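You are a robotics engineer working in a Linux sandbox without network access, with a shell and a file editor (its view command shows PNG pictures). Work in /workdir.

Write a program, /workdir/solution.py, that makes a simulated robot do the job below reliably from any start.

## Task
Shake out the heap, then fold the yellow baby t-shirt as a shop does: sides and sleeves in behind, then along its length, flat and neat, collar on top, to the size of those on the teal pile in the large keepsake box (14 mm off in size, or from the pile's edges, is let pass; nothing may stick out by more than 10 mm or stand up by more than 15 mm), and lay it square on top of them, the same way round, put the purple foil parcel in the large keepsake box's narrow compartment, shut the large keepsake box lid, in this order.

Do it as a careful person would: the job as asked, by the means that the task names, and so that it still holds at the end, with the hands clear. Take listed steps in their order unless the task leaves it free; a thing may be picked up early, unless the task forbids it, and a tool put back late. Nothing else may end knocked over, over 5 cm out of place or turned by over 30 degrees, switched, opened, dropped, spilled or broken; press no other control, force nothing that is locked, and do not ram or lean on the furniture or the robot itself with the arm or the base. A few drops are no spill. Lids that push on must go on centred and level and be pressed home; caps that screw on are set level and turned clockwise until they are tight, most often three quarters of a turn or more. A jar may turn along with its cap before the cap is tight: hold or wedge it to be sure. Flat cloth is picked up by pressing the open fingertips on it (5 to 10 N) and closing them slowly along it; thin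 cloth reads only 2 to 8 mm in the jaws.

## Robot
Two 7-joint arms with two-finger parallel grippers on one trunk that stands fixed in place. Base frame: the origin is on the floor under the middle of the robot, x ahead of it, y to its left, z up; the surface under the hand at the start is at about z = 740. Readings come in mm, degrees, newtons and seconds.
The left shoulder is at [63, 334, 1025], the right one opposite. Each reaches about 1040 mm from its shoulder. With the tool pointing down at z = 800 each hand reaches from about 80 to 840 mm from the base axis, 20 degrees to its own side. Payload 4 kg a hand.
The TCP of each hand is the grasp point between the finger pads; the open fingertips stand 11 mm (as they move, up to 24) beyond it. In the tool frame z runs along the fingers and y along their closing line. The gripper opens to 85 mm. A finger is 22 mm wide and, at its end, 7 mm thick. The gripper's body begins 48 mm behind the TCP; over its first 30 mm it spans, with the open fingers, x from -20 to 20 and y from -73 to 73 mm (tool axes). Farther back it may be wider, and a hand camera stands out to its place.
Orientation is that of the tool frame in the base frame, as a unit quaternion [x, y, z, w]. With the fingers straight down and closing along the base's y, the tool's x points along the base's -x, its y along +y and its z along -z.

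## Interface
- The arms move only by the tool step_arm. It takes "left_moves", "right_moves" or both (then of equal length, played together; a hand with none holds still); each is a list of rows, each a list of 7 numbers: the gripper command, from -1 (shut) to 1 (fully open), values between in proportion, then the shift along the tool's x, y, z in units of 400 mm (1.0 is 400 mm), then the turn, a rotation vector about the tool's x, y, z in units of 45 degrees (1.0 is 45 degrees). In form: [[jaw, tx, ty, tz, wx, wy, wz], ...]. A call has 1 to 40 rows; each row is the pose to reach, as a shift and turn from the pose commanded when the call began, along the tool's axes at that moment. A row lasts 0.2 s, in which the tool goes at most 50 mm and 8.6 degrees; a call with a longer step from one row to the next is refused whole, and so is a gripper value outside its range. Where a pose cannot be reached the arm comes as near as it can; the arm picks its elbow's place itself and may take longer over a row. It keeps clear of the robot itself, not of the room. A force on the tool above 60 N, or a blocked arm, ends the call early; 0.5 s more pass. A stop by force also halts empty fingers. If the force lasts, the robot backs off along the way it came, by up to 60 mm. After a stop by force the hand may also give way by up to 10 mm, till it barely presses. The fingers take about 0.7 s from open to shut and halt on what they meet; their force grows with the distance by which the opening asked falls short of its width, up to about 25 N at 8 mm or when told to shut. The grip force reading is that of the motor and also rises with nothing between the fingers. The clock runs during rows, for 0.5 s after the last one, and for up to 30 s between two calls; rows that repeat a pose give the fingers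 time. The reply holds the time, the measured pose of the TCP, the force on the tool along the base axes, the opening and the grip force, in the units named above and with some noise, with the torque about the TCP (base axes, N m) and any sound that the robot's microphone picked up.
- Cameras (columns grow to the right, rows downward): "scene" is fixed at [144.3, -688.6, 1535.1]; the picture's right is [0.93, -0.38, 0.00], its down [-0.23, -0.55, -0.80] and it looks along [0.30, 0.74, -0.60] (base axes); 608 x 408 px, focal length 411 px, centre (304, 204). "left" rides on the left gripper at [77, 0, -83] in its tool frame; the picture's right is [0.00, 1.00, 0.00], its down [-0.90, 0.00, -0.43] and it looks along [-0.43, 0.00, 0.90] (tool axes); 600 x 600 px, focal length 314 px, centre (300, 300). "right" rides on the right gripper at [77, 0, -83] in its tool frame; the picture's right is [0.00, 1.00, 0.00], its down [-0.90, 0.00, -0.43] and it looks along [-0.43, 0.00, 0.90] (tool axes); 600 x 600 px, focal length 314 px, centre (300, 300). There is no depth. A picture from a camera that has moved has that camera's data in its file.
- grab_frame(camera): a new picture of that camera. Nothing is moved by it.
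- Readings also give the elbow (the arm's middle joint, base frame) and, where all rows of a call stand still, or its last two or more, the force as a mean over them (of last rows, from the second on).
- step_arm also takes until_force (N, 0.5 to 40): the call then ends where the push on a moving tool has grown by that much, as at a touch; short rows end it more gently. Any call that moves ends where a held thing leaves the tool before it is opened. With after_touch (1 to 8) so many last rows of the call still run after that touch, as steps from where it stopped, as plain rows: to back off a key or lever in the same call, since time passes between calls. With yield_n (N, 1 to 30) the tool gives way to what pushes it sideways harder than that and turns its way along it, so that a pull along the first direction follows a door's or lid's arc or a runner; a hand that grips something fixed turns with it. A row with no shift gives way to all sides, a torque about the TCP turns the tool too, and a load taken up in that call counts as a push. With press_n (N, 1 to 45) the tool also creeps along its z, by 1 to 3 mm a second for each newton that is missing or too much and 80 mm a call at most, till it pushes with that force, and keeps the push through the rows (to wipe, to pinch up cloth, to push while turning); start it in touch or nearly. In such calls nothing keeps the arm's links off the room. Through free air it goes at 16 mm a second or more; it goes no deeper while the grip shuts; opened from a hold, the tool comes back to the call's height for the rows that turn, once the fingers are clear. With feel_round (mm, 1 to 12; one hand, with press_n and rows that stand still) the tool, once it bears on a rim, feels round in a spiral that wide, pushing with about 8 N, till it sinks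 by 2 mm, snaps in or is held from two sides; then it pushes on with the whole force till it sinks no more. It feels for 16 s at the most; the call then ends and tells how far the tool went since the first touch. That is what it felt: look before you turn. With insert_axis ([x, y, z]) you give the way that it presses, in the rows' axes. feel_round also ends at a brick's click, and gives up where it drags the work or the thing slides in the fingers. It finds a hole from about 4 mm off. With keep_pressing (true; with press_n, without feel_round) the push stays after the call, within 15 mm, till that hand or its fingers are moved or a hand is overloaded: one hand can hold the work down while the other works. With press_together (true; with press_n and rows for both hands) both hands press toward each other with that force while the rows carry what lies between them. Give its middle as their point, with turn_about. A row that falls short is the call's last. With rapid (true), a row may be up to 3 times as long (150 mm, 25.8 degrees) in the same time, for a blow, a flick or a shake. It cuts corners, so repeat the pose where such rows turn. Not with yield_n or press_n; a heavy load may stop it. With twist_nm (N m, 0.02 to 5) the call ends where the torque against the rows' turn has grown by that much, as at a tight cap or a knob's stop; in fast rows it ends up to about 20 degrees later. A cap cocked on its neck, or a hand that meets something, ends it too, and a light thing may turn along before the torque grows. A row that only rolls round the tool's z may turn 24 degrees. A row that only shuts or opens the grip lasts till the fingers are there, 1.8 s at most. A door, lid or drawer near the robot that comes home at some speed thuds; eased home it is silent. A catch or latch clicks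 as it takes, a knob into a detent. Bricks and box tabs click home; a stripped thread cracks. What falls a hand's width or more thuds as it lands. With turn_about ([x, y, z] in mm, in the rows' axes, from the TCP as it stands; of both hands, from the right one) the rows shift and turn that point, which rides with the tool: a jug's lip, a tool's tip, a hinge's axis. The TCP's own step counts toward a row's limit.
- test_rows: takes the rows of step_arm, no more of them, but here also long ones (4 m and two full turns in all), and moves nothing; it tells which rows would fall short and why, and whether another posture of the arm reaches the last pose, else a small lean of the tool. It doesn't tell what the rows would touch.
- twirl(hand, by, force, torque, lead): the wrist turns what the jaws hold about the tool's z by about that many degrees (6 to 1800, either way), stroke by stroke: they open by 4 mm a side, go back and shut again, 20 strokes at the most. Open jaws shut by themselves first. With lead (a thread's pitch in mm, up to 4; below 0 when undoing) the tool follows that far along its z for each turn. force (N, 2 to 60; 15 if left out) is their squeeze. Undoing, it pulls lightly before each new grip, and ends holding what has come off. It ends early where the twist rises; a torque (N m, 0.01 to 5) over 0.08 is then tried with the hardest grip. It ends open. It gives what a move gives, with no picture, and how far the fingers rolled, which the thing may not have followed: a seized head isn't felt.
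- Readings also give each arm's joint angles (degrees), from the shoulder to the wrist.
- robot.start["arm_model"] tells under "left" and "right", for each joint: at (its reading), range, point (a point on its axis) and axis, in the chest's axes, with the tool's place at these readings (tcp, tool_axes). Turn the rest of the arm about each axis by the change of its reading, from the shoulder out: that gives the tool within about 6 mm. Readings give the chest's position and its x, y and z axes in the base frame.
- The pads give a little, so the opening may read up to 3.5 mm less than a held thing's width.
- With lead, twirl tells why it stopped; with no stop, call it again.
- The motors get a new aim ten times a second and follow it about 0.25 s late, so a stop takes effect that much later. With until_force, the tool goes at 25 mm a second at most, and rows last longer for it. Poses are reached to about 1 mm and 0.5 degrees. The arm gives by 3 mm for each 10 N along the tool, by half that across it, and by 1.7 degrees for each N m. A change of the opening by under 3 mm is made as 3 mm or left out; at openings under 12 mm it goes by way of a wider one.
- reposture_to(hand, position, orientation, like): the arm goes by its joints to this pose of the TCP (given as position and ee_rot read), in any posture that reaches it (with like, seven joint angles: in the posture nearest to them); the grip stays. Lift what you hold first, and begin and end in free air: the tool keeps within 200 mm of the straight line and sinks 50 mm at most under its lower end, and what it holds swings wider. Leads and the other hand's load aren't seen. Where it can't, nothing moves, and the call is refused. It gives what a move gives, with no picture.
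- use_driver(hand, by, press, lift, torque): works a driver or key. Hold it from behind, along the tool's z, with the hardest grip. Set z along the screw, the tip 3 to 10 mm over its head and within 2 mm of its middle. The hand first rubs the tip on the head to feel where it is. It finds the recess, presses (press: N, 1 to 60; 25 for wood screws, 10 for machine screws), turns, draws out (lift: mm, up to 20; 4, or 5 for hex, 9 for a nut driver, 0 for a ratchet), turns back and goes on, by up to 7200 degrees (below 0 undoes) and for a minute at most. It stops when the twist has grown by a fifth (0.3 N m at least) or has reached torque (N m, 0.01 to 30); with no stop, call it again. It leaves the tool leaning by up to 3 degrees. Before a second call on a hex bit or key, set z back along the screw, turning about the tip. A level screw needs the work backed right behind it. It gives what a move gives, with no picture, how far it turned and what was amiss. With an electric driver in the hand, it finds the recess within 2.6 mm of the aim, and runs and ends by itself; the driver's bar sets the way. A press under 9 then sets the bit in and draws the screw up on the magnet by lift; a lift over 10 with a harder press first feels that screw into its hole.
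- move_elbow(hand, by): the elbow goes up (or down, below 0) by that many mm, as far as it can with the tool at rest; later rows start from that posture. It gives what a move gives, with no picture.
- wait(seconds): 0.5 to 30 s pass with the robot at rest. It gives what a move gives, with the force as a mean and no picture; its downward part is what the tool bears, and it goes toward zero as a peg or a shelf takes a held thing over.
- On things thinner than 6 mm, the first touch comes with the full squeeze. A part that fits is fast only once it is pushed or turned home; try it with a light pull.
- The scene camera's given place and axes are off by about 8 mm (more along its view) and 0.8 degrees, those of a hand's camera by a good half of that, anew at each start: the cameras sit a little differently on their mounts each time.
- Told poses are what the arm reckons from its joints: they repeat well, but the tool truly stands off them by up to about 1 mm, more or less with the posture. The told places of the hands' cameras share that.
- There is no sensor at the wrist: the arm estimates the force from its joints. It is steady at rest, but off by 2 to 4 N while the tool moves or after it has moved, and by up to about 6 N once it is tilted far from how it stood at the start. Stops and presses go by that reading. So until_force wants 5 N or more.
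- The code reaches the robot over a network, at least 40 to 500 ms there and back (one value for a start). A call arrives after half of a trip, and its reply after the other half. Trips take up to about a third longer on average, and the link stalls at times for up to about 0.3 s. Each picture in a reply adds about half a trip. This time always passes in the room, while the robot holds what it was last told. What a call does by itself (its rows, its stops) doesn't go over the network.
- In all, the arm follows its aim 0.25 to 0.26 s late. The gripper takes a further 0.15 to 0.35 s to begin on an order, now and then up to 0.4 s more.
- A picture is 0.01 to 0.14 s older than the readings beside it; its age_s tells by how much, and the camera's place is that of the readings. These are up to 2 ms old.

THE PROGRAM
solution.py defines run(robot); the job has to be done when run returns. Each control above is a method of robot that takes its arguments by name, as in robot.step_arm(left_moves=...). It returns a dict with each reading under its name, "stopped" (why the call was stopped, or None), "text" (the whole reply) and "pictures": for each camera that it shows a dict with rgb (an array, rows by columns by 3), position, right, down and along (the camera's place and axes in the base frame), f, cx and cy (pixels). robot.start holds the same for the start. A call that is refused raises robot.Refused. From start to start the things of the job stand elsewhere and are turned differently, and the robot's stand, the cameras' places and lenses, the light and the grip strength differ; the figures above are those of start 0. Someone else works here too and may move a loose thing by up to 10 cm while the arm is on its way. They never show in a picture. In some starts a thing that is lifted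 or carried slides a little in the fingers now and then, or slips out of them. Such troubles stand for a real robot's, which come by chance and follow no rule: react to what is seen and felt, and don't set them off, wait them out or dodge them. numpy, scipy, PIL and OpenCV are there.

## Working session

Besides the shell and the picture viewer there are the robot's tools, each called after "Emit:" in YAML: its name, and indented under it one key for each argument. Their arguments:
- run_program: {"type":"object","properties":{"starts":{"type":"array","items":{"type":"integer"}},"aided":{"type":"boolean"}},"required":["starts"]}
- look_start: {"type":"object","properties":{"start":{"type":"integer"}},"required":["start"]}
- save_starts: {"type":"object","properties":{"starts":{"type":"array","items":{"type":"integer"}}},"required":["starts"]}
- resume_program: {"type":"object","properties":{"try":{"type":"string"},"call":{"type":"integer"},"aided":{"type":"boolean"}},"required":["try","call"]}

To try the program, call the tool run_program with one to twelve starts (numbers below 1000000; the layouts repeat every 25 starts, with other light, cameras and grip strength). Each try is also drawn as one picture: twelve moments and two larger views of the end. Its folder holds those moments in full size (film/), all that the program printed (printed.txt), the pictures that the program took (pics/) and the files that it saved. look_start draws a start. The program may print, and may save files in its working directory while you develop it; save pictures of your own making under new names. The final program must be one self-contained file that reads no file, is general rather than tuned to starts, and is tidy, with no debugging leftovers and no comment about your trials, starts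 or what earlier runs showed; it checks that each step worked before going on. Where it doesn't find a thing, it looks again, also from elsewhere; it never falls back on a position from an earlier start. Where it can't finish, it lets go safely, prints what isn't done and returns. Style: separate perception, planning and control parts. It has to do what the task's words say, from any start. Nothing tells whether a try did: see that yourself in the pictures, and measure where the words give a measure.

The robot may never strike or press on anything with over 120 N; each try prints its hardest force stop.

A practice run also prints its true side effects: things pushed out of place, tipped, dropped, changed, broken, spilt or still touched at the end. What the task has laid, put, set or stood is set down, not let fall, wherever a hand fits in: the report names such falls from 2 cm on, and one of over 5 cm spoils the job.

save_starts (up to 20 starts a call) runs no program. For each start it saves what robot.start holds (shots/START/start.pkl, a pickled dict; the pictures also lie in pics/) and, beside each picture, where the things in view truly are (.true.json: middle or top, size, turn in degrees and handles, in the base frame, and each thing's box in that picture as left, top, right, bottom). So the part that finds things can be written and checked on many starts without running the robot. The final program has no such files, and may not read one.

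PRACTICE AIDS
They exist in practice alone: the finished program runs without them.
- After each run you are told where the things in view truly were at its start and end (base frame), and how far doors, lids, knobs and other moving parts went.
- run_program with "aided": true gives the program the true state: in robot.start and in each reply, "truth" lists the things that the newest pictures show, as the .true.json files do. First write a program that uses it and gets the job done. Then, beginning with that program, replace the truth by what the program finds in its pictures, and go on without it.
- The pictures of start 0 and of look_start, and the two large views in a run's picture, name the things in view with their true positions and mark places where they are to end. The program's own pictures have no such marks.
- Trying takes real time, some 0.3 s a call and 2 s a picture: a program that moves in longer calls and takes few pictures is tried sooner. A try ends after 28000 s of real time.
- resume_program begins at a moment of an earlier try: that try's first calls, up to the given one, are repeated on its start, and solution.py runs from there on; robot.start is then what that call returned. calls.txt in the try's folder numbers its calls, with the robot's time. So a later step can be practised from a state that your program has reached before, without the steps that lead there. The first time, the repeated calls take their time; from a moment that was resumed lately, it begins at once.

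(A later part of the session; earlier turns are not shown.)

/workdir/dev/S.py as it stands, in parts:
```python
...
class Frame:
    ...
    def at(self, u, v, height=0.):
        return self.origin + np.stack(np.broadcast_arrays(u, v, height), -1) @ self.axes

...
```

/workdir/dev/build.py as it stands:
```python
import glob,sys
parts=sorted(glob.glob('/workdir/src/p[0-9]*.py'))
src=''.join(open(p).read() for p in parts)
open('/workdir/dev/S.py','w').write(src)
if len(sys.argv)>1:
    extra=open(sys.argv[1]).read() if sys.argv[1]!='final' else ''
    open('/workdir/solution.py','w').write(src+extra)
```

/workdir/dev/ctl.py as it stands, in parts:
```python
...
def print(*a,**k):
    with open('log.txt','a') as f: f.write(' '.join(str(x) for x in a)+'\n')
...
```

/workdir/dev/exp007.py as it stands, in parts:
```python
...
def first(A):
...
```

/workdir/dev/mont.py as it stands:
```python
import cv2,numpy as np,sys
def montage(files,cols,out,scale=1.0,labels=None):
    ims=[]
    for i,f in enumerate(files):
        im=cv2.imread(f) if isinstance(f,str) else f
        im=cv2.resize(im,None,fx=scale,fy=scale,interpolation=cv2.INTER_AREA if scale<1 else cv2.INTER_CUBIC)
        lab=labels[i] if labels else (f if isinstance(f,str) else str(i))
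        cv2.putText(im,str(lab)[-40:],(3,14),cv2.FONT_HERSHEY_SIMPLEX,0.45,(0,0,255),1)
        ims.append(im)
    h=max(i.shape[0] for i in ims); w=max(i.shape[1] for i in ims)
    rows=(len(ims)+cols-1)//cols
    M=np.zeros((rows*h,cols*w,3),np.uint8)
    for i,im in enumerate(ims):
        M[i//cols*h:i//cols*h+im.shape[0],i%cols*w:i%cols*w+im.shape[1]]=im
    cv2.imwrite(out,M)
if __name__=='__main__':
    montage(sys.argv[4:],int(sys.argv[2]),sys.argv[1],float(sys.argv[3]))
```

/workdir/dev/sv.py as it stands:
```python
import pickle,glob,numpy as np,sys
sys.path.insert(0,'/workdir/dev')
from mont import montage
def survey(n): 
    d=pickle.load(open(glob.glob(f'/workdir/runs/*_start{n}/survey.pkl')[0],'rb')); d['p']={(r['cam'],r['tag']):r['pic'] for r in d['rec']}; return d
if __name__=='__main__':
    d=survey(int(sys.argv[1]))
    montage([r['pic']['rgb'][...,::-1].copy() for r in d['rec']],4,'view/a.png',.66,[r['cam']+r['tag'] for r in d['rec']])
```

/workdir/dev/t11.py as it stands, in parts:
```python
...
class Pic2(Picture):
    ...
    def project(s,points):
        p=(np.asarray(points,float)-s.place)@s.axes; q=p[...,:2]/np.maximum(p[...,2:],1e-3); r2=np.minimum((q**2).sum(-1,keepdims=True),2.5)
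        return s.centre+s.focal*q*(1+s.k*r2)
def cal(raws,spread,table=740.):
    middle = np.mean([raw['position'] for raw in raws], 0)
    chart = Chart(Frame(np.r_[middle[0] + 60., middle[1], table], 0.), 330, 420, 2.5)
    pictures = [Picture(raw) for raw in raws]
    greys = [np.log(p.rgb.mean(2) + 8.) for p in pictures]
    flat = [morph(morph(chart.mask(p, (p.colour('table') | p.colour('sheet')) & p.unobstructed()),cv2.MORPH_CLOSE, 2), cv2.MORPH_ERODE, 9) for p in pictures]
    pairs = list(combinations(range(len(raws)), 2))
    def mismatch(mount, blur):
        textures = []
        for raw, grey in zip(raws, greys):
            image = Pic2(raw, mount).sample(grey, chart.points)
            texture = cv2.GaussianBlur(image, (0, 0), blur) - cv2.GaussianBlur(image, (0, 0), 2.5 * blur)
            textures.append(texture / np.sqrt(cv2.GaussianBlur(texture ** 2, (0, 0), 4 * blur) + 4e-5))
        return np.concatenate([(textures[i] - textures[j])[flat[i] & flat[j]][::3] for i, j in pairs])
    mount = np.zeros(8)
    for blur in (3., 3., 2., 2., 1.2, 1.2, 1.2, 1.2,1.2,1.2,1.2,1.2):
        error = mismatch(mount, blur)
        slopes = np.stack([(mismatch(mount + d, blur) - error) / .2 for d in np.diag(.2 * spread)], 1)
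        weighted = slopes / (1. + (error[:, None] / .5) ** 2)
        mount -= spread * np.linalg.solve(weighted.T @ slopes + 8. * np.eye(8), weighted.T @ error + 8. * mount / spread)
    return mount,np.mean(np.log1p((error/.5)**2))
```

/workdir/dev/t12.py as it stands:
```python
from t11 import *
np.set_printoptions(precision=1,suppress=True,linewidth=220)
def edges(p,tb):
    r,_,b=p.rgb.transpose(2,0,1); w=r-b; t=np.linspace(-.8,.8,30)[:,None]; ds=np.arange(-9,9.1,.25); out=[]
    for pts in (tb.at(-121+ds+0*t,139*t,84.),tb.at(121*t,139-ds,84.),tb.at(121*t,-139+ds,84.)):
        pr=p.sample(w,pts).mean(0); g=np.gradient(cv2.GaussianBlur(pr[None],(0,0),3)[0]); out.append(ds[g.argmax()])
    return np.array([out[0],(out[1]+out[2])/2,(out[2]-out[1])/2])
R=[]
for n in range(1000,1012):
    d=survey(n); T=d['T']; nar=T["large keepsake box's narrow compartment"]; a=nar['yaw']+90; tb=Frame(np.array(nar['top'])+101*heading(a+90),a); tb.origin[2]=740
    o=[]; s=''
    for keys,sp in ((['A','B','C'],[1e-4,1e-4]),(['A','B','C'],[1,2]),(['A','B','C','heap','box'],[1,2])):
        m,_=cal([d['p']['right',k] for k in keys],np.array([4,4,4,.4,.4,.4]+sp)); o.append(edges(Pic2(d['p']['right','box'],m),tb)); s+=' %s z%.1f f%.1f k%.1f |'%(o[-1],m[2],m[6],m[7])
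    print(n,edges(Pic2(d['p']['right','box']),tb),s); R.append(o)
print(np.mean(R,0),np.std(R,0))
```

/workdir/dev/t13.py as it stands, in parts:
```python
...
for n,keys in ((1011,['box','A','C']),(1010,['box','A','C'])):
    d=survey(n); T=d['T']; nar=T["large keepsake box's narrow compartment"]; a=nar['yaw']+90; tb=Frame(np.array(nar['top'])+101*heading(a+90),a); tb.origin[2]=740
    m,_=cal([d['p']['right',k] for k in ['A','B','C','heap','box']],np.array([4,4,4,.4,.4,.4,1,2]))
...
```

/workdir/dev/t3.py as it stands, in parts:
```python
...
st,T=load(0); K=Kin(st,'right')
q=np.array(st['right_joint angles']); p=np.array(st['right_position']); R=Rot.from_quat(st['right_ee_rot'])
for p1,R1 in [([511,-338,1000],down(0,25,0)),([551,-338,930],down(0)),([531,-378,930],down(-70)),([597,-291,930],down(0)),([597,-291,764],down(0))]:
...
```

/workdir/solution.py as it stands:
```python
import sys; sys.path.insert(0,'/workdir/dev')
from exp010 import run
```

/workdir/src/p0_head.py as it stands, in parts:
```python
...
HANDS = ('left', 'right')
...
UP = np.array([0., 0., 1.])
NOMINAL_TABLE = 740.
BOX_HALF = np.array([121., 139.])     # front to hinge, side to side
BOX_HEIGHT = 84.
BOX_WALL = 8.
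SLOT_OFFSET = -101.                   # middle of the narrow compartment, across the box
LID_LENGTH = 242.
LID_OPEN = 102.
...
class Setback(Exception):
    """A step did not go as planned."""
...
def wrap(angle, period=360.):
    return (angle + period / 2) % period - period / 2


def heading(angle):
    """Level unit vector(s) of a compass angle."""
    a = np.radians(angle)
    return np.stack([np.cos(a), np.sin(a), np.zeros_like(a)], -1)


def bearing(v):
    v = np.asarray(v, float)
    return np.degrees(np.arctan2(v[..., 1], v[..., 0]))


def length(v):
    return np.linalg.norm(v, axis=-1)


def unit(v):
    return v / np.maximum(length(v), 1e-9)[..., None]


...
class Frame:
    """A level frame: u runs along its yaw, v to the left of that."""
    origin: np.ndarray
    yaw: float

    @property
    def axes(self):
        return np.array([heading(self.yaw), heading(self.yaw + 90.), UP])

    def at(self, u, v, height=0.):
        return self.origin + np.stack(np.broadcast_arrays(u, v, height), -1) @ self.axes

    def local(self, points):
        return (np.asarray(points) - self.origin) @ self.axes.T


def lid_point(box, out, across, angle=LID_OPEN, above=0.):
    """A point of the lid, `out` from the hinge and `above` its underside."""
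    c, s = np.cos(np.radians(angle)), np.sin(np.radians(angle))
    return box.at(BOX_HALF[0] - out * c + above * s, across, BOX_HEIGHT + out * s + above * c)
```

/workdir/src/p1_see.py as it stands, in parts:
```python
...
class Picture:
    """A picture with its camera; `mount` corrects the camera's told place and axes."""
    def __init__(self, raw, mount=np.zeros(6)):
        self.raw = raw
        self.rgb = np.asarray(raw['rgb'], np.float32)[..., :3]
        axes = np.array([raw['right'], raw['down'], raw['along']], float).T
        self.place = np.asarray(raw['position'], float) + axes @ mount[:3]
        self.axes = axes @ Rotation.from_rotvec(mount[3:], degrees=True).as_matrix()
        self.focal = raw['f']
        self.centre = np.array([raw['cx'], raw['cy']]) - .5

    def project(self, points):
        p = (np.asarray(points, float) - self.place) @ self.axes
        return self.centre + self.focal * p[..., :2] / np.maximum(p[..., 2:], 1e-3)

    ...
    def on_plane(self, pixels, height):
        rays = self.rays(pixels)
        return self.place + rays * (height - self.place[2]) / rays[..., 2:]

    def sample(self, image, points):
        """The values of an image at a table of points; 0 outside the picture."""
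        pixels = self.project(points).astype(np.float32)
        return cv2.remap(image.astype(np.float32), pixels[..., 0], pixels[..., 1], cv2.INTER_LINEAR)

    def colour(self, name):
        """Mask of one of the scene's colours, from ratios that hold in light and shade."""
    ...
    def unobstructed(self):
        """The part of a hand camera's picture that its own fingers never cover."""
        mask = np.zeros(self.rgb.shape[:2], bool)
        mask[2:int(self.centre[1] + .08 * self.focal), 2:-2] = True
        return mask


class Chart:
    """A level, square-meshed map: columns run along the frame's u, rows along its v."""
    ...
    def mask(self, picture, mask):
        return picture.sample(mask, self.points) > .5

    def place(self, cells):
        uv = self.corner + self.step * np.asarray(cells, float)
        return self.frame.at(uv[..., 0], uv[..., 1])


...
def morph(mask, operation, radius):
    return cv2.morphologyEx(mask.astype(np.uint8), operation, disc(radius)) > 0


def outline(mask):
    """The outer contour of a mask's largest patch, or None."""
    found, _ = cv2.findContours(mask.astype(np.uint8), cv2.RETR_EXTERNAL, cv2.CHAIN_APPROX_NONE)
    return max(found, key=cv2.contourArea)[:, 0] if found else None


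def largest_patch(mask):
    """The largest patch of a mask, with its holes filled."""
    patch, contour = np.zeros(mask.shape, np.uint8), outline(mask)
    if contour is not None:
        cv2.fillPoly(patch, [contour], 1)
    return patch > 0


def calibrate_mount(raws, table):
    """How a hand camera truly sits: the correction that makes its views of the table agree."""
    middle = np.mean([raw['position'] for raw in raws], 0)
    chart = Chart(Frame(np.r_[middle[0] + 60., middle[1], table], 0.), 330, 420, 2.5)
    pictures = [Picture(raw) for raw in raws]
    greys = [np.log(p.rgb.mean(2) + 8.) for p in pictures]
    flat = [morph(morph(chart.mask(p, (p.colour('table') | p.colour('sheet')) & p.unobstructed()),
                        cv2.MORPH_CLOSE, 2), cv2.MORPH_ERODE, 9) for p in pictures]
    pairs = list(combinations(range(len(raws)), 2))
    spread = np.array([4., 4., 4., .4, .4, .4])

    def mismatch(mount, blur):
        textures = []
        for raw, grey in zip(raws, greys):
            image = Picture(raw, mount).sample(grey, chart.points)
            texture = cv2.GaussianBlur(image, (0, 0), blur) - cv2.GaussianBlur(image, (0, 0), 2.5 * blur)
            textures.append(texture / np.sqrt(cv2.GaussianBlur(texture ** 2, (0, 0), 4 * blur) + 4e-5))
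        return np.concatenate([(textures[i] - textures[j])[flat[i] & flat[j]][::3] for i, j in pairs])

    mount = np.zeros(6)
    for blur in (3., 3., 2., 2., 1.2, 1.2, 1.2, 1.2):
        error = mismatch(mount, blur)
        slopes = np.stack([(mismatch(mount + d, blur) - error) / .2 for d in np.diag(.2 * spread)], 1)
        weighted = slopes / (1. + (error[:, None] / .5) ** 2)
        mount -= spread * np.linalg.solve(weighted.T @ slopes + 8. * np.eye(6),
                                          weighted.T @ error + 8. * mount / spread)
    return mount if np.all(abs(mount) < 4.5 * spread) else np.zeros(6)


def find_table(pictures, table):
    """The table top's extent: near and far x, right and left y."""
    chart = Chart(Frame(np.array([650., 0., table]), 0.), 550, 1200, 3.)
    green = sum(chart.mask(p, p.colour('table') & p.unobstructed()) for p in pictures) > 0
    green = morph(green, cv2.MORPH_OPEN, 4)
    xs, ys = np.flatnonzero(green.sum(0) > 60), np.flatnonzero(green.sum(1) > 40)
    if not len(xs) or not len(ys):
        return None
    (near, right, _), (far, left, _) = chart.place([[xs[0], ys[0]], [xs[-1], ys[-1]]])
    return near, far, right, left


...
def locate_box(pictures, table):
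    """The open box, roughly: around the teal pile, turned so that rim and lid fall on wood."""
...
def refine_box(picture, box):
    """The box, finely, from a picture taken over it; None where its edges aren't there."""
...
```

View /workdir/view/a.png

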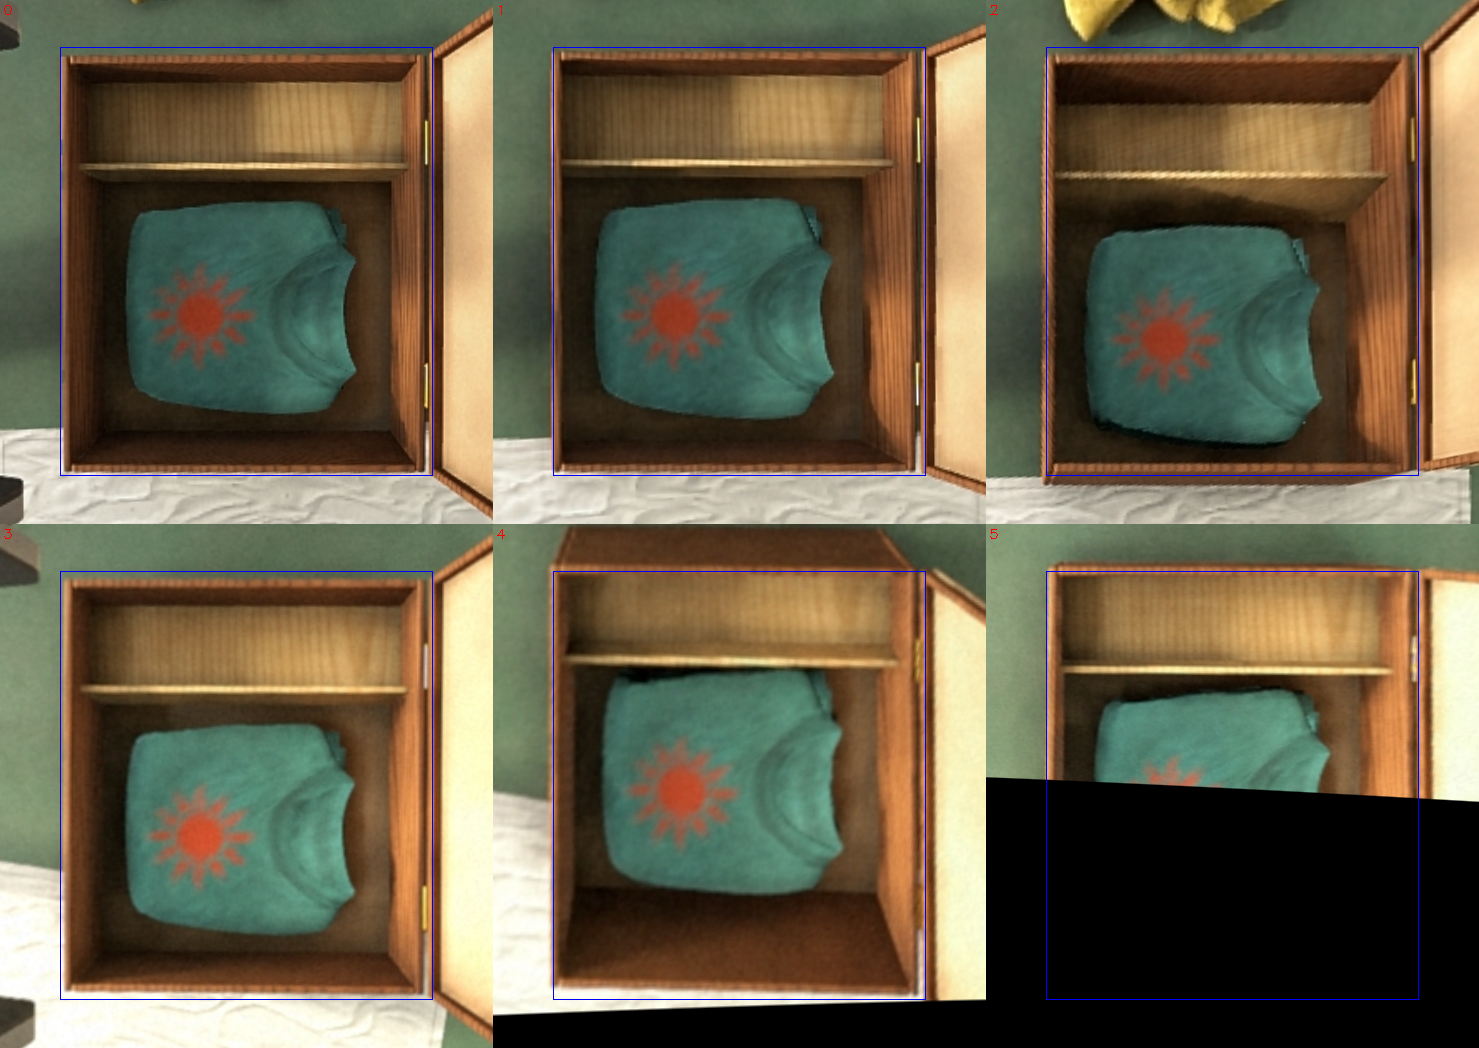

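```bash
cd /workdir/dev; cat > t14.py <<'EOF'
from t11 import *
np.set_printoptions(precision=1,suppress=True,linewidth=220)
def edge(p,img,pts,ds):
    pr=p.sample(img,pts).mean(0); g=np.gradient(cv2.GaussianBlur(pr[None],(0,0),3)[0]); return ds[g.argmax()]
for n in range(1000,1012):
    d=survey(n); T=d['T']; nar=T["large keepsake box's narrow compartment"]; a=nar['yaw']+90; tb=Frame(np.array(nar['top'])+101*heading(a+90),a); tb.origin[2]=740
    s=''
    for key in (('right','box'),('right','A')):
        p=Pic2(d['p'][key]); r,g,b=p.rgb.transpose(2,0,1); t=np.linspace(-1,1,30)[:,None]; ds=np.arange(-14,14.1,.25)
        bw=278-edge(p,r-b,tb.at(100*t,139-ds,84.),ds)-edge(p,r-b,tb.at(100*t,-139+ds,84.),ds)
        pw=160-edge(p,g-r,tb.at(20*t,32+80-ds,36.),ds)-edge(p,g-r,tb.at(20*t,32-80+ds,36.),ds)
        s+=' box %.1f pile %.1f |'%(bw,pw)
    print(n,s, [np.round(r['reply']['right_position'],1).tolist() for r in d['rec'] if r['tag']=='box'], np.round(d['p']['right','box']['position'],1))
EOF
python3 t14.py; cat ../runs/010_start1011/pics/*_right.json | tr -d ' \n' | cut -c1-700
```

```text
{"position":[285.4,-510.0,1261.5],"right":[-0.0013,1.0,0.0003],"down":[0.9029,0.0011,0.4298],"along":[0.4298,0.0008,-0.9029],"f":314.0,"cx":300.0,"cy":300.0,"age_s":0.038}{"position":[453.6,-400.7,1351.0],"right":[0.0008,-1.0,0.0002],"down":[-0.9723,-0.0008,0.2335],"along":[-0.2335,-0.0004,-0.9723],"f":314.0,"cx":300.0,"cy":300.0,"age_s":0.026}{"position":[445.6,-476.1,1257.6],"right":[-0.9706,-0.1741,-0.1659],"down":[-0.2273,0.8898,0.3957],"along":[0.0787,0.4217,-0.9033],"f":314.0,"cx":300.0,"cy":300.0,"age_s":0.043}{"position":[445.0,-225.0,1258.2],"right":[0.9695,-0.1741,0.1725],"down":[-0.2297,-0.8905,0.3927],"along":[0.0853,-0.4203,-0.9034],"f":314.0,"cx":300.0,"cy":300.0,"age_s":0.046}Traceback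 (most recent call last):
  File "/workdir/dev/t14.py", line 13, in <module>
    print(n,s, [np.round(r['reply']['right_position'],1).tolist() for r in d['rec'] if r['tag']=='box'], np.round(d['p']['right','box']['position'],1))
                         ~~~~~~~~~~^^^^^^^^^^^^^^^^^^
KeyError: 'right_position'
```

```bash
cd /workdir/dev; sed -i 's/    print(n,s, .*/    print(n,s)/' t14.py; python3 t14.py; python3 -c "
from sv import *; d=survey(1000); print(d['rec'][0]['reply'].keys())"
```

```text
1000  box 273.8 pile 155.8 | box 292.5 pile 157.2 |
1001  box 278.2 pile 156.8 | box 288.0 pile 167.5 |
1002  box 274.0 pile 155.5 | box 273.8 pile 154.5 |
1003  box 275.8 pile 155.8 | box 277.8 pile 156.5 |
1004  box 278.2 pile 157.8 | box 278.8 pile 156.5 |
1005  box 275.5 pile 155.8 | box 276.8 pile 156.0 |
1006  box 276.0 pile 156.0 | box 277.2 pile 156.2 |
1007  box 279.0 pile 157.0 | box 277.8 pile 155.5 |
1008  box 274.5 pile 155.2 | box 276.2 pile 156.2 |
1009  box 279.8 pile 158.2 | box 294.0 pile 167.5 |
1010  box 268.0 pile 153.0 | box 270.2 pile 155.0 |
1011  box 272.0 pile 154.0 | box 273.8 pile 154.8 |
dict_keys(['stopped', 'text', 'taken', 'truth'])
```

```bash
cd /workdir/dev; cat > t15.py <<'EOF'
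from t11 import *
import time
np.set_printoptions(precision=1,suppress=True,linewidth=220)
class Pic3(Pic2):
    def rays(s,px):
        q=(np.asarray(px,float)-s.centre)/s.focal; q=q/(1+s.k*(q**2).sum(-1,keepdims=True))
        return unit(np.concatenate([q,np.ones_like(q[...,:1])],-1)@s.axes.T)
def matches(raws,table=740.):
    middle = np.mean([raw['position'] for raw in raws], 0)
    chart = Chart(Frame(np.r_[middle[0] + 60., middle[1], table], 0.), 400, 600, 2.)
    P=[Picture(r) for r in raws]; tex=[]; flat=[]
    for p in P:
        im=p.sample(np.log(p.rgb.mean(2)+8),chart.points); t=cv2.GaussianBlur(im,(0,0),1.3)-cv2.GaussianBlur(im,(0,0),5)
        tex.append(t/np.sqrt(cv2.GaussianBlur(t*t,(0,0),6)+1e-4))
        m=morph(chart.mask(p,(p.colour('table')|p.colour('sheet'))&p.unobstructed()),cv2.MORPH_CLOSE,2)
        flat.append(cv2.erode(m.astype(np.uint8),np.ones((49,49)),borderValue=0)>0)
    out=[]; H,S=18,9
    for i,j in combinations(range(len(P)),2):
        for r,c in np.argwhere((flat[i]&flat[j])[::14,::14])*14:
            if min(r,c)<H+S or r+H+S>=tex[0].shape[0] or c+H+S>=tex[0].shape[1]: continue
            s=cv2.matchTemplate(tex[j][r-H-S:r+H+S+1,c-H-S:c+H+S+1],tex[i][r-H:r+H+1,c-H:c+H+1],cv2.TM_CCOEFF_NORMED)
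            _,pk,_,(x,y)=cv2.minMaxLoc(s)
            if pk<.35 or not(0<x<2*S and 0<y<2*S): continue
            n=s[y-1:y+2,x-1:x+2]; g=np.array([n[1,2]-n[1,0],n[2,1]-n[0,1]])/2; xy=(n[2,2]+n[0,0]-n[0,2]-n[2,0])/4
            Hs=np.array([[n[1,2]+n[1,0]-2*pk,xy],[xy,n[2,1]+n[0,1]-2*pk]]); ev=np.linalg.eigvalsh(-Hs)
            if ev[0]<.01: continue
            d=np.array([x-S,y-S])-np.linalg.solve(Hs,g)
            out.append((i,j,*P[i].project(chart.place([c,r])),*P[j].project(chart.place(np.array([c,r])+d)),np.sqrt(ev[0]/(1.05-pk))))
    return np.array(out)
def solve(raws,M,spread):
    I,Jx=M[:,0].astype(int),M[:,1].astype(int)
    def res(x):
        P=[Pic3(r,x*spread) for r in raws]; a=np.zeros((len(M),3)); b=a.copy()
        for k,p in enumerate(P): a[I==k]=p.on_plane(M[I==k,2:4],740.); b[Jx==k]=p.on_plane(M[Jx==k,4:6],740.)
        return np.r_[((a-b)[:,:2]*M[:,6:7]*2).ravel(),x*.5]
    f=least_squares(res,np.zeros(8),loss='soft_l1',f_scale=.7); return f.x*spread,np.median(abs(f.fun[:-8].reshape(-1,2)/M[:,6:7]/2))
if __name__=='__main__':
  from t12e import edges
  R=[]
  for n in range(1000,1012):
    d=survey(n); T=d['T']; nar=T["large keepsake box's narrow compartment"]; a=nar['yaw']+90; tb=Frame(np.array(nar['top'])+101*heading(a+90),a); tb.origin[2]=740
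    o=[]; s=''; raws=[d['p']['right',k] for k in ['A','B','C','heap','box']]; t=time.time(); M=matches(raws)
    for sp in ([1e-4,1e-4],[1,1e-4],[1,2]):
        m,e=solve(raws,M,np.array([4,4,4,.4,.4,.4]+sp)); o.append(edges(Pic2(d['p']['right','box'],m),tb)); s+=' %s z%.1f f%.1f k%.1f e%.2f|'%(o[-1],m[2],m[6],m[7],e)
    print(n,len(M),s,'%.1f'%(time.time()-t)); R.append(o)
  print(np.mean(R,0),np.std(R,0))
EOF
sed -n '1,7p' t12.py > t12e.py; python3 t15.py
```

```text
1000 140  [ 0.5  0.8 -1. ] z-4.1 f0.0 k0.0 e0.84| [ 0.5  0.6 -0.9] z-6.3 f0.5 k0.0 e0.82| [-1.2 -0.4 -0.9] z-12.5 f1.3 k1.3 e0.69| 1.5
1001 68  [1.8 0.5 0.8] z2.3 f-0.0 k0.0 e0.54| [1.8 0.5 0.8] z3.8 f-0.5 k0.0 e0.54| [1.  0.1 0.4] z2.2 f-0.3 k0.4 e0.55| 1.3
1002 228  [-2.2  0.9  1.6] z-2.6 f0.0 k0.0 e0.31| [-2.2  0.9  1.6] z-2.5 f-0.0 k0.0 e0.31| [-2.5  0.9  1.6] z-2.9 f0.1 k0.4 e0.31| 2.7
1003 185  [1.  0.5 0. ] z-2.6 f-0.0 k-0.0 e0.37| [1.  0.5 0. ] z-0.7 f-0.5 k-0.0 e0.35| [1.5 0.8 0. ] z1.8 f-0.9 k-0.7 e0.36| 1.8
1004 166  [0.  0.5 1. ] z1.7 f-0.0 k0.0 e0.35| [0.  0.5 1. ] z2.0 f-0.1 k0.0 e0.35| [0.  0.5 1. ] z1.9 f-0.1 k0.1 e0.36| 2.5
1005 253  [ 0.   0.6 -0.4] z-1.9 f-0.0 k0.0 e0.42| [0.  0.8 0. ] z-0.1 f-0.4 k0.0 e0.40| [ 0.   0.6 -0.1] z-0.4 f-0.4 k0.1 e0.39| 1.5
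1006 115  [1.2 1.4 1.1] z1.0 f-0.0 k0.0 e0.17| [1.5 1.5 1.2] z3.5 f-0.6 k0.0 e0.17| [1.5 1.5 1.2] z3.4 f-0.6 k0.0 e0.17| 2.8
1007 142  [1.  0.6 0.1] z2.5 f-0.0 k0.0 e0.33| [1.  0.6 0.1] z3.1 f-0.1 k0.0 e0.32| [0.5 0.8 0. ] z3.3 f-0.2 k0.5 e0.29| 1.5
1008 160  [ 1.   0.9 -0.4] z-2.6 f0.0 k0.0 e0.09| [ 1.   0.9 -0.4] z-2.8 f0.1 k0.0 e0.09| [ 1.   0.9 -0.4] z-3.3 f0.2 k0.1 e0.09| 2.8
1009 97  [1.  0.5 2.2] z3.3 f0.0 k-0.0 e0.49| [1.  0.5 2.2] z1.7 f0.3 k-0.0 e0.48| [1.2 0.5 2.2] z1.8 f0.3 k-0.0 e0.48| 1.1
1010 216  [-0.5  1.   1. ] z-11.8 f0.0 k-0.0 e0.65| [-0.5  0.9  0.9] z-12.6 f0.3 k-0.0 e0.64| [-0.5  1.   1. ] z-12.0 f0.1 k-0.1 e0.63| 2.8
1011 147  [ 0.8  0.8 -0.5] z-7.2 f0.0 k-0.0 e0.10| [ 0.8  0.8 -0.5] z-7.1 f-0.0 k-0.0 e0.10| [ 0.8  0.8 -0.5] z-7.1 f-0.0 k-0.0 e0.10| 1.6
[[0.5 0.7 0.5]
 [0.5 0.7 0.5]
 [0.3 0.7 0.5]] [[1.  0.3 0.9]
 [1.  0.3 0.9]
 [1.2 0.4 0.9]]
```

```bash
cd /workdir/src; python3 - <<'EOF'
s=open('p1_see.py').read()
a=s.index('def calibrate_mount'); b=s.index('def find_table')
new='''def table_matches(pictures, table):
    """Spots of the table's grain seen in two pictures: rows of (i, j, pixel i, pixel j, weight)."""
    middle = np.mean([p.place for p in pictures], 0)
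    chart = Chart(Frame(np.r_[middle[0] + 60., middle[1], table], 0.), 400, 640, 2.)
    half, search = 18, 10
    grains, bare = [], []
    for p in pictures:
        grey = p.sample(np.log(p.rgb.mean(2) + 8.), chart.points)
        grain = cv2.GaussianBlur(grey, (0, 0), 1.3) - cv2.GaussianBlur(grey, (0, 0), 5.)
        grain /= np.sqrt(cv2.GaussianBlur(grain ** 2, (0, 0), 6.) + 1e-4)
        grains.append(np.pad(grain, half + search))
        mask = morph(chart.mask(p, (p.colour('table') | p.colour('sheet')) & p.unobstructed()), cv2.MORPH_CLOSE, 2)
        bare.append(cv2.erode(mask.astype(np.uint8), np.ones((49, 49)), borderValue=0) > 0)
    rows = []
    for i, j in combinations(range(len(pictures)), 2):
        for r, c in np.argwhere((bare[i] & bare[j])[::14, ::14]) * 14:
            window = np.s_[r:r + 2 * (half + search) + 1, c:c + 2 * (half + search) + 1]
            tile = grains[i][window][search:-search, search:-search]
            score = cv2.matchTemplate(grains[j][window], tile, cv2.TM_CCOEFF_NORMED)
            _, peak, _, (x, y) = cv2.minMaxLoc(score)
            if peak < .35 or not (0 < x < 2 * search and 0 < y < 2 * search):
                continue
            n = score[y - 1:y + 2, x - 1:x + 2]
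            twist = (n[2, 2] + n[0, 0] - n[0, 2] - n[2, 0]) / 4
            bend = -np.array([[n[1, 2] + n[1, 0] - 2 * peak, twist], [twist, n[2, 1] + n[0, 1] - 2 * peak]])
            sharpness = np.linalg.eigvalsh(bend)[0]
            if sharpness > .01:
                shift = [x - search, y - search] + np.linalg.solve(bend, [n[1, 2] - n[1, 0], n[2, 1] - n[0, 1]]) / 2
                rows.append([i, j, *pictures[i].project(chart.place([c, r])),
                             *pictures[j].project(chart.place([c, r] + shift)), np.sqrt(sharpness / (1.05 - peak))])
    return np.array(rows).reshape(-1, 7)


def calibrate_mount(raws, table):
    """How a hand camera truly sits: the correction that makes its views of the table agree."""
    matches = table_matches([Picture(raw) for raw in raws], table)
    spread = np.array([4., 4., 6., .45, .45, .45])

    def disagreement(x):
        spots = np.zeros((2, len(matches), 3))
        for k, raw in enumerate(raws):
            picture = Picture(raw, x * spread)
            for end in (0, 1):
                seen = matches[:, end] == k
                spots[end, seen] = picture.on_plane(matches[seen, 2 + 2 * end:4 + 2 * end], table)
        return np.r_[(2. * (spots[0] - spots[1])[:, :2] * matches[:, 6:]).ravel(), .6 * x]

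    return least_squares(disagreement, np.zeros(6), loss='soft_l1', f_scale=.7).x * spread


'''
s=s[:a]+new+s[b:]
s=s.replace("self.rgb = np.asarray(raw['rgb'], np.float32)[..., :3]\n","").replace("        self.raw = raw\n        ","        self.raw = raw\n")
s=s.replace("    def project(self, points):","    @property\n    def rgb(self):\n        return np.asarray(self.raw['rgb'], np.float32)[..., :3]\n\n    def project(self, points):")
s+='''

def shirt_mask(picture):
    """The yellow shirt with its print; the print counts only where it touches yellow."""
    yellow = morph(picture.colour('yellow'), cv2.MORPH_OPEN, 1)
    return yellow | (morph(picture.colour('print'), cv2.MORPH_DILATE, 1) & morph(yellow, cv2.MORPH_CLOSE, 12))


def inside_box(box, points, margin=0.):
    return np.all(abs(box.local(points)[..., :2]) < BOX_HALF + margin, -1)


def box_silhouette(picture, box):
    """The part of a picture that the box and its open lid take up."""
    mask = np.zeros(picture.rgb.shape[:2], np.uint8)
    t = np.linspace(0., 1., 7)
    u, v, h = np.meshgrid(BOX_HALF[0] * (2 * t - 1), BOX_HALF[1] * (2 * t - 1), [0., BOX_HEIGHT])
    for points in (box.at(u, v, h).reshape(-1, 3), lid_point(box, LID_LENGTH * t[:, None], v[:, 0, 0]).reshape(-1, 3)):
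        points = points[unit(points - picture.place) @ picture.axes[:, 2] > .2]
        if len(points) > 2:
            cv2.fillConvexPoly(mask, cv2.convexHull(picture.project(points).astype(np.int32)), 1)
    return morph(mask, cv2.MORPH_DILATE, 2)


def locate_shirt(pictures, table, bounds, box):
    """Roughly where the shirt lies on the table."""
    near, far, right, left = bounds
    chart = Chart(Frame(np.array([(near + far) / 2, (right + left) / 2, table + 20.]), 0.),
                  (far - near) / 2, (left - right) / 2, 3.)
    patches = [largest_patch(morph(chart.mask(p, shirt_mask(p) & ~box_silhouette(p, box)), cv2.MORPH_OPEN, 4))
               for p in pictures]
    patch = max(patches, key=np.sum)
    return chart.points[patch].mean(0) - 20. * UP if patch.sum() * chart.step ** 2 > 9000 else None


class Footprint:
    """The shirt's outline on the table: what all the pictures agree to be cloth."""

    def __init__(self, pictures, middle, bounds, box):
        self.chart = chart = Chart(Frame(middle, 0.), 360, 360, 1.)
        agreed, seen = np.ones(chart.u.shape, bool), np.zeros(chart.u.shape, bool)
        printed = np.zeros(chart.u.shape, bool)
        for p in pictures:
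            free = p.unobstructed() & ~box_silhouette(p, box)
            view = chart.mask(p, free)
            agreed &= chart.mask(p, shirt_mask(p)) | ~view
            seen |= view
            printed |= chart.mask(p, p.colour('print') & free)
        x, y = chart.points[..., 0], chart.points[..., 1]
        on_table = (x > bounds[0] - 25) & (y > bounds[2] - 10) & (y < bounds[3] + 10)
        self.mask = largest_patch(morph(morph(agreed & seen & on_table, cv2.MORPH_CLOSE, 2), cv2.MORPH_OPEN, 2))
        self.area = self.mask.sum()
        if self.area < 6000:
            raise Setback('the shirt is not where it was')
        self.cut_off = (morph(self.mask, cv2.MORPH_DILATE, 4) & ~seen).sum() > 60
        self.print_area = (printed & self.mask).sum()
        self.middle = chart.points[self.mask].mean(0)
        self.rim = resample(chart.place(outline(self.mask)))

    def covers(self, points):
        cells = np.round(self.chart.frame.local(points)[..., :2] - self.chart.corner).astype(int)
        cells = np.clip(cells, 0, self.mask.shape[0] - 1)
        return self.mask[cells[..., 1], cells[..., 0]]


def resample(loop):
    """A closed line, smoothed, as points 1 mm apart, running counter-clockwise."""
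    loop = np.mean([np.roll(loop, k, 0) for k in range(-2, 3)], 0)
    if np.cross(loop, np.roll(loop, -1, 0))[:, 2].sum() < 0:
        loop = loop[::-1]
    closed = np.vstack([loop, loop[:1]])
    run = np.r_[0., np.cumsum(length(np.diff(closed, axis=0)))]
    return np.stack([np.interp(np.arange(0., run[-1]), run, c) for c in closed.T], 1)


def sharp_corners(rim, arm, least):
    """Indices of the convex corners that turn by at least so many degrees within `arm` mm."""
    turn = wrap(bearing(np.roll(rim, -arm, 0) - rim) - bearing(rim - np.roll(rim, arm, 0)))
    peak = turn >= np.max([np.roll(turn, k) for k in range(-arm, arm + 1)], 0)
    return np.flatnonzero(peak & (turn > least))


def heap_cuffs(footprint):
    """Corners to take a heap by, the likeliest cuff first.

    Sharp corners belong to cuffs and collar, the longest smooth stretch to the body, so the
    corner where that stretch ends is the first cuff.
    """
    corners = footprint.rim[sharp_corners(footprint.rim, 10, 44.)]
    reach = length(corners - footprint.middle)
    corners = corners[reach > .7 * length(footprint.rim - footprint.middle).max()]
    if not len(corners):
        return [footprint.rim[np.argmax(length(footprint.rim - footprint.middle))]]
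    angles = bearing(corners - footprint.middle)
    order = np.argsort(angles)
    gaps = (angles[order] - np.roll(angles[order], 1) - 1e-6) % 360.
    return list(corners[order][np.argsort(-gaps)])
'''
open('p1_see.py','w').write(s)
h=open('p0_head.py').read().replace('[121., 139.]','[120.5, 138.3]').replace('BOX_WALL = 8.','BOX_WALL = 6.').replace("LID_LENGTH","SLOT_FLOOR = 42.\nDIVIDER_OFFSET = -68.\nDIVIDER_HEIGHT = 64.\nLID_LENGTH",1); open('p0_head.py','w').write(h)
EOF
cd ../dev; cat > show.py <<'EOF'
import numpy as np,cv2
from S import *
def topview(pic,centre,half=150,res=.75):
    c=Chart(Frame(np.array(centre,float),0.),half,half,res)
    im=pic.sample(pic.rgb,c.points).clip(0,255).astype(np.uint8)[...,::-1].transpose(1,0,2)[::-1,::-1].copy()
    n=im.shape[0]
    def px(p): return (int(round(n-1-(p[1]-centre[1]+half)/res)),int(round(n-1-(p[0]-centre[0]+half)/res)))
    return im,px
EOF
cat > t16.py <<'EOF'
import build, time
from sv import *; from show import *
np.set_printoptions(precision=1,suppress=True,linewidth=220)
ims=[]
for n in range(1000,1012):
    d=survey(n); T=d['T']
    M={'right':calibrate_mount([d['p']['right',k] for k in ['A','B','C','heap','box']],740.),'left':calibrate_mount([d['p']['left',k] for k in ['A','B','C','parcel']],740.)}
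    pickle.dump(M,open(f'/workdir/view/mount{n}.pkl','wb'))
    P={k:Picture(v,M[k[0]]) for k,v in d['p'].items() if k[0]!='scene'}
    high=[P[h,k] for h in HANDS for k in 'ABC']; B=find_table(high,740.)
    nar=T["large keepsake box's narrow compartment"]; a=nar['yaw']+90; tb=Frame(np.array(nar['top'])+101*heading(a+90),a)
    b=refine_box(P['right','box'],locate_box(high,740.)); m=locate_shirt(high,740.,B,b)
    t=T['yellow baby t-shirt']; c=np.array(t['centre']); H=Frame(c,bearing(np.array(t['neck'])-c))
    F=Footprint([P['right',k] for k in ('A','B','heap')],m,B,b); C=heap_cuffs(F)
    print(n,'box',tb.local(b.origin)[:2],round(b.yaw-a,1),'mid',H.local(m)[:2],H.local(F.middle)[:2],F.area,F.cut_off,'cuff',H.local(C[0])[:2],H.local(C[1])[:2],len(C))
    im,px=topview(P['right','A'],m,140,1)
    for q in F.rim[::3]: im[px(q)[::-1]]=(255,0,0)
    for i,q in enumerate(C): cv2.circle(im,px(q),4,(0,0,255) if i else (255,255,255),1)
    ims.append(im)
montage(ims,6,'/workdir/view/a.png',1)
EOF
python3 t16.py
```

```text
1000 box [-1.  -0.9] 0.1 mid [  5.4 -10.4] [-4.5  6.6] 23915 False cuff [ 37.3 -88.3] [  6.5 117.3] 6
1001 box [1.3 0.8] -0.2 mid [2.6 0.1] [-2.4  6.8] 22685 False cuff [  8.9 116.8] [-33.7 -68.6] 7
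1002 box [-2.8  1.5] 0.4 mid [-3.5  5.8] [-4.3 11.4] 21216 False cuff [  5.4 115.2] [ 30.  -88.6] 6
1003 box [ 0.3 -0.2] 0.0 mid [-1.1  2. ] [-2.8  6.1] 22867 False cuff [ 34.  -88.3] [ 11.2 115.9] 5
1004 box [-0.4  0.7] 0.2 mid [ 0.7 -0.3] [-2.9  6.5] 23307 False cuff [  8.8 116.2] [-34.4 -69.7] 7
1005 box [-0.1 -0.8] 0.1 mid [-1.4  3.4] [-3.3  6.9] 23196 False cuff [ 37.9 -87. ] [-109.    11.3] 7
1006 box [0.4 0.6] 0.0 mid [0.9 0.2] [-4.3  5.1] 23399 False cuff [ 36.9 -88. ] [  7.1 116.7] 5
1007 box [ 0.3 -0.1] -0.3 mid [-2.9  1.6] [-3.3  6.2] 22848 False cuff [  8.5 116.7] [-27.6 -74.8] 7
1008 box [ 0.8 -0.5] 0.2 mid [ 6.1 -4.7] [-2.3  4.1] 23919 False cuff [ 10.9 -90.6] [ 13.2 116.2] 7
1009 box [0.3 2.1] -0.3 mid [-1.7  1.7] [-4.7  7.1] 23448 False cuff [ 35.8 -88.2] [-111.1    9.9] 8
1010 box [-1.3  0.8] 0.0 mid [-5.6  9.1] [-3.9 12.4] 21705 False cuff [  6.6 117.6] [-112.1    8.7] 8
1011 box [ 0.2 -0.7] 0.1 mid [ 8.  -2.4] [-1.4  9.6] 22148 False cuff [ 11.7 117. ] [-17.7 -67.1] 8
```

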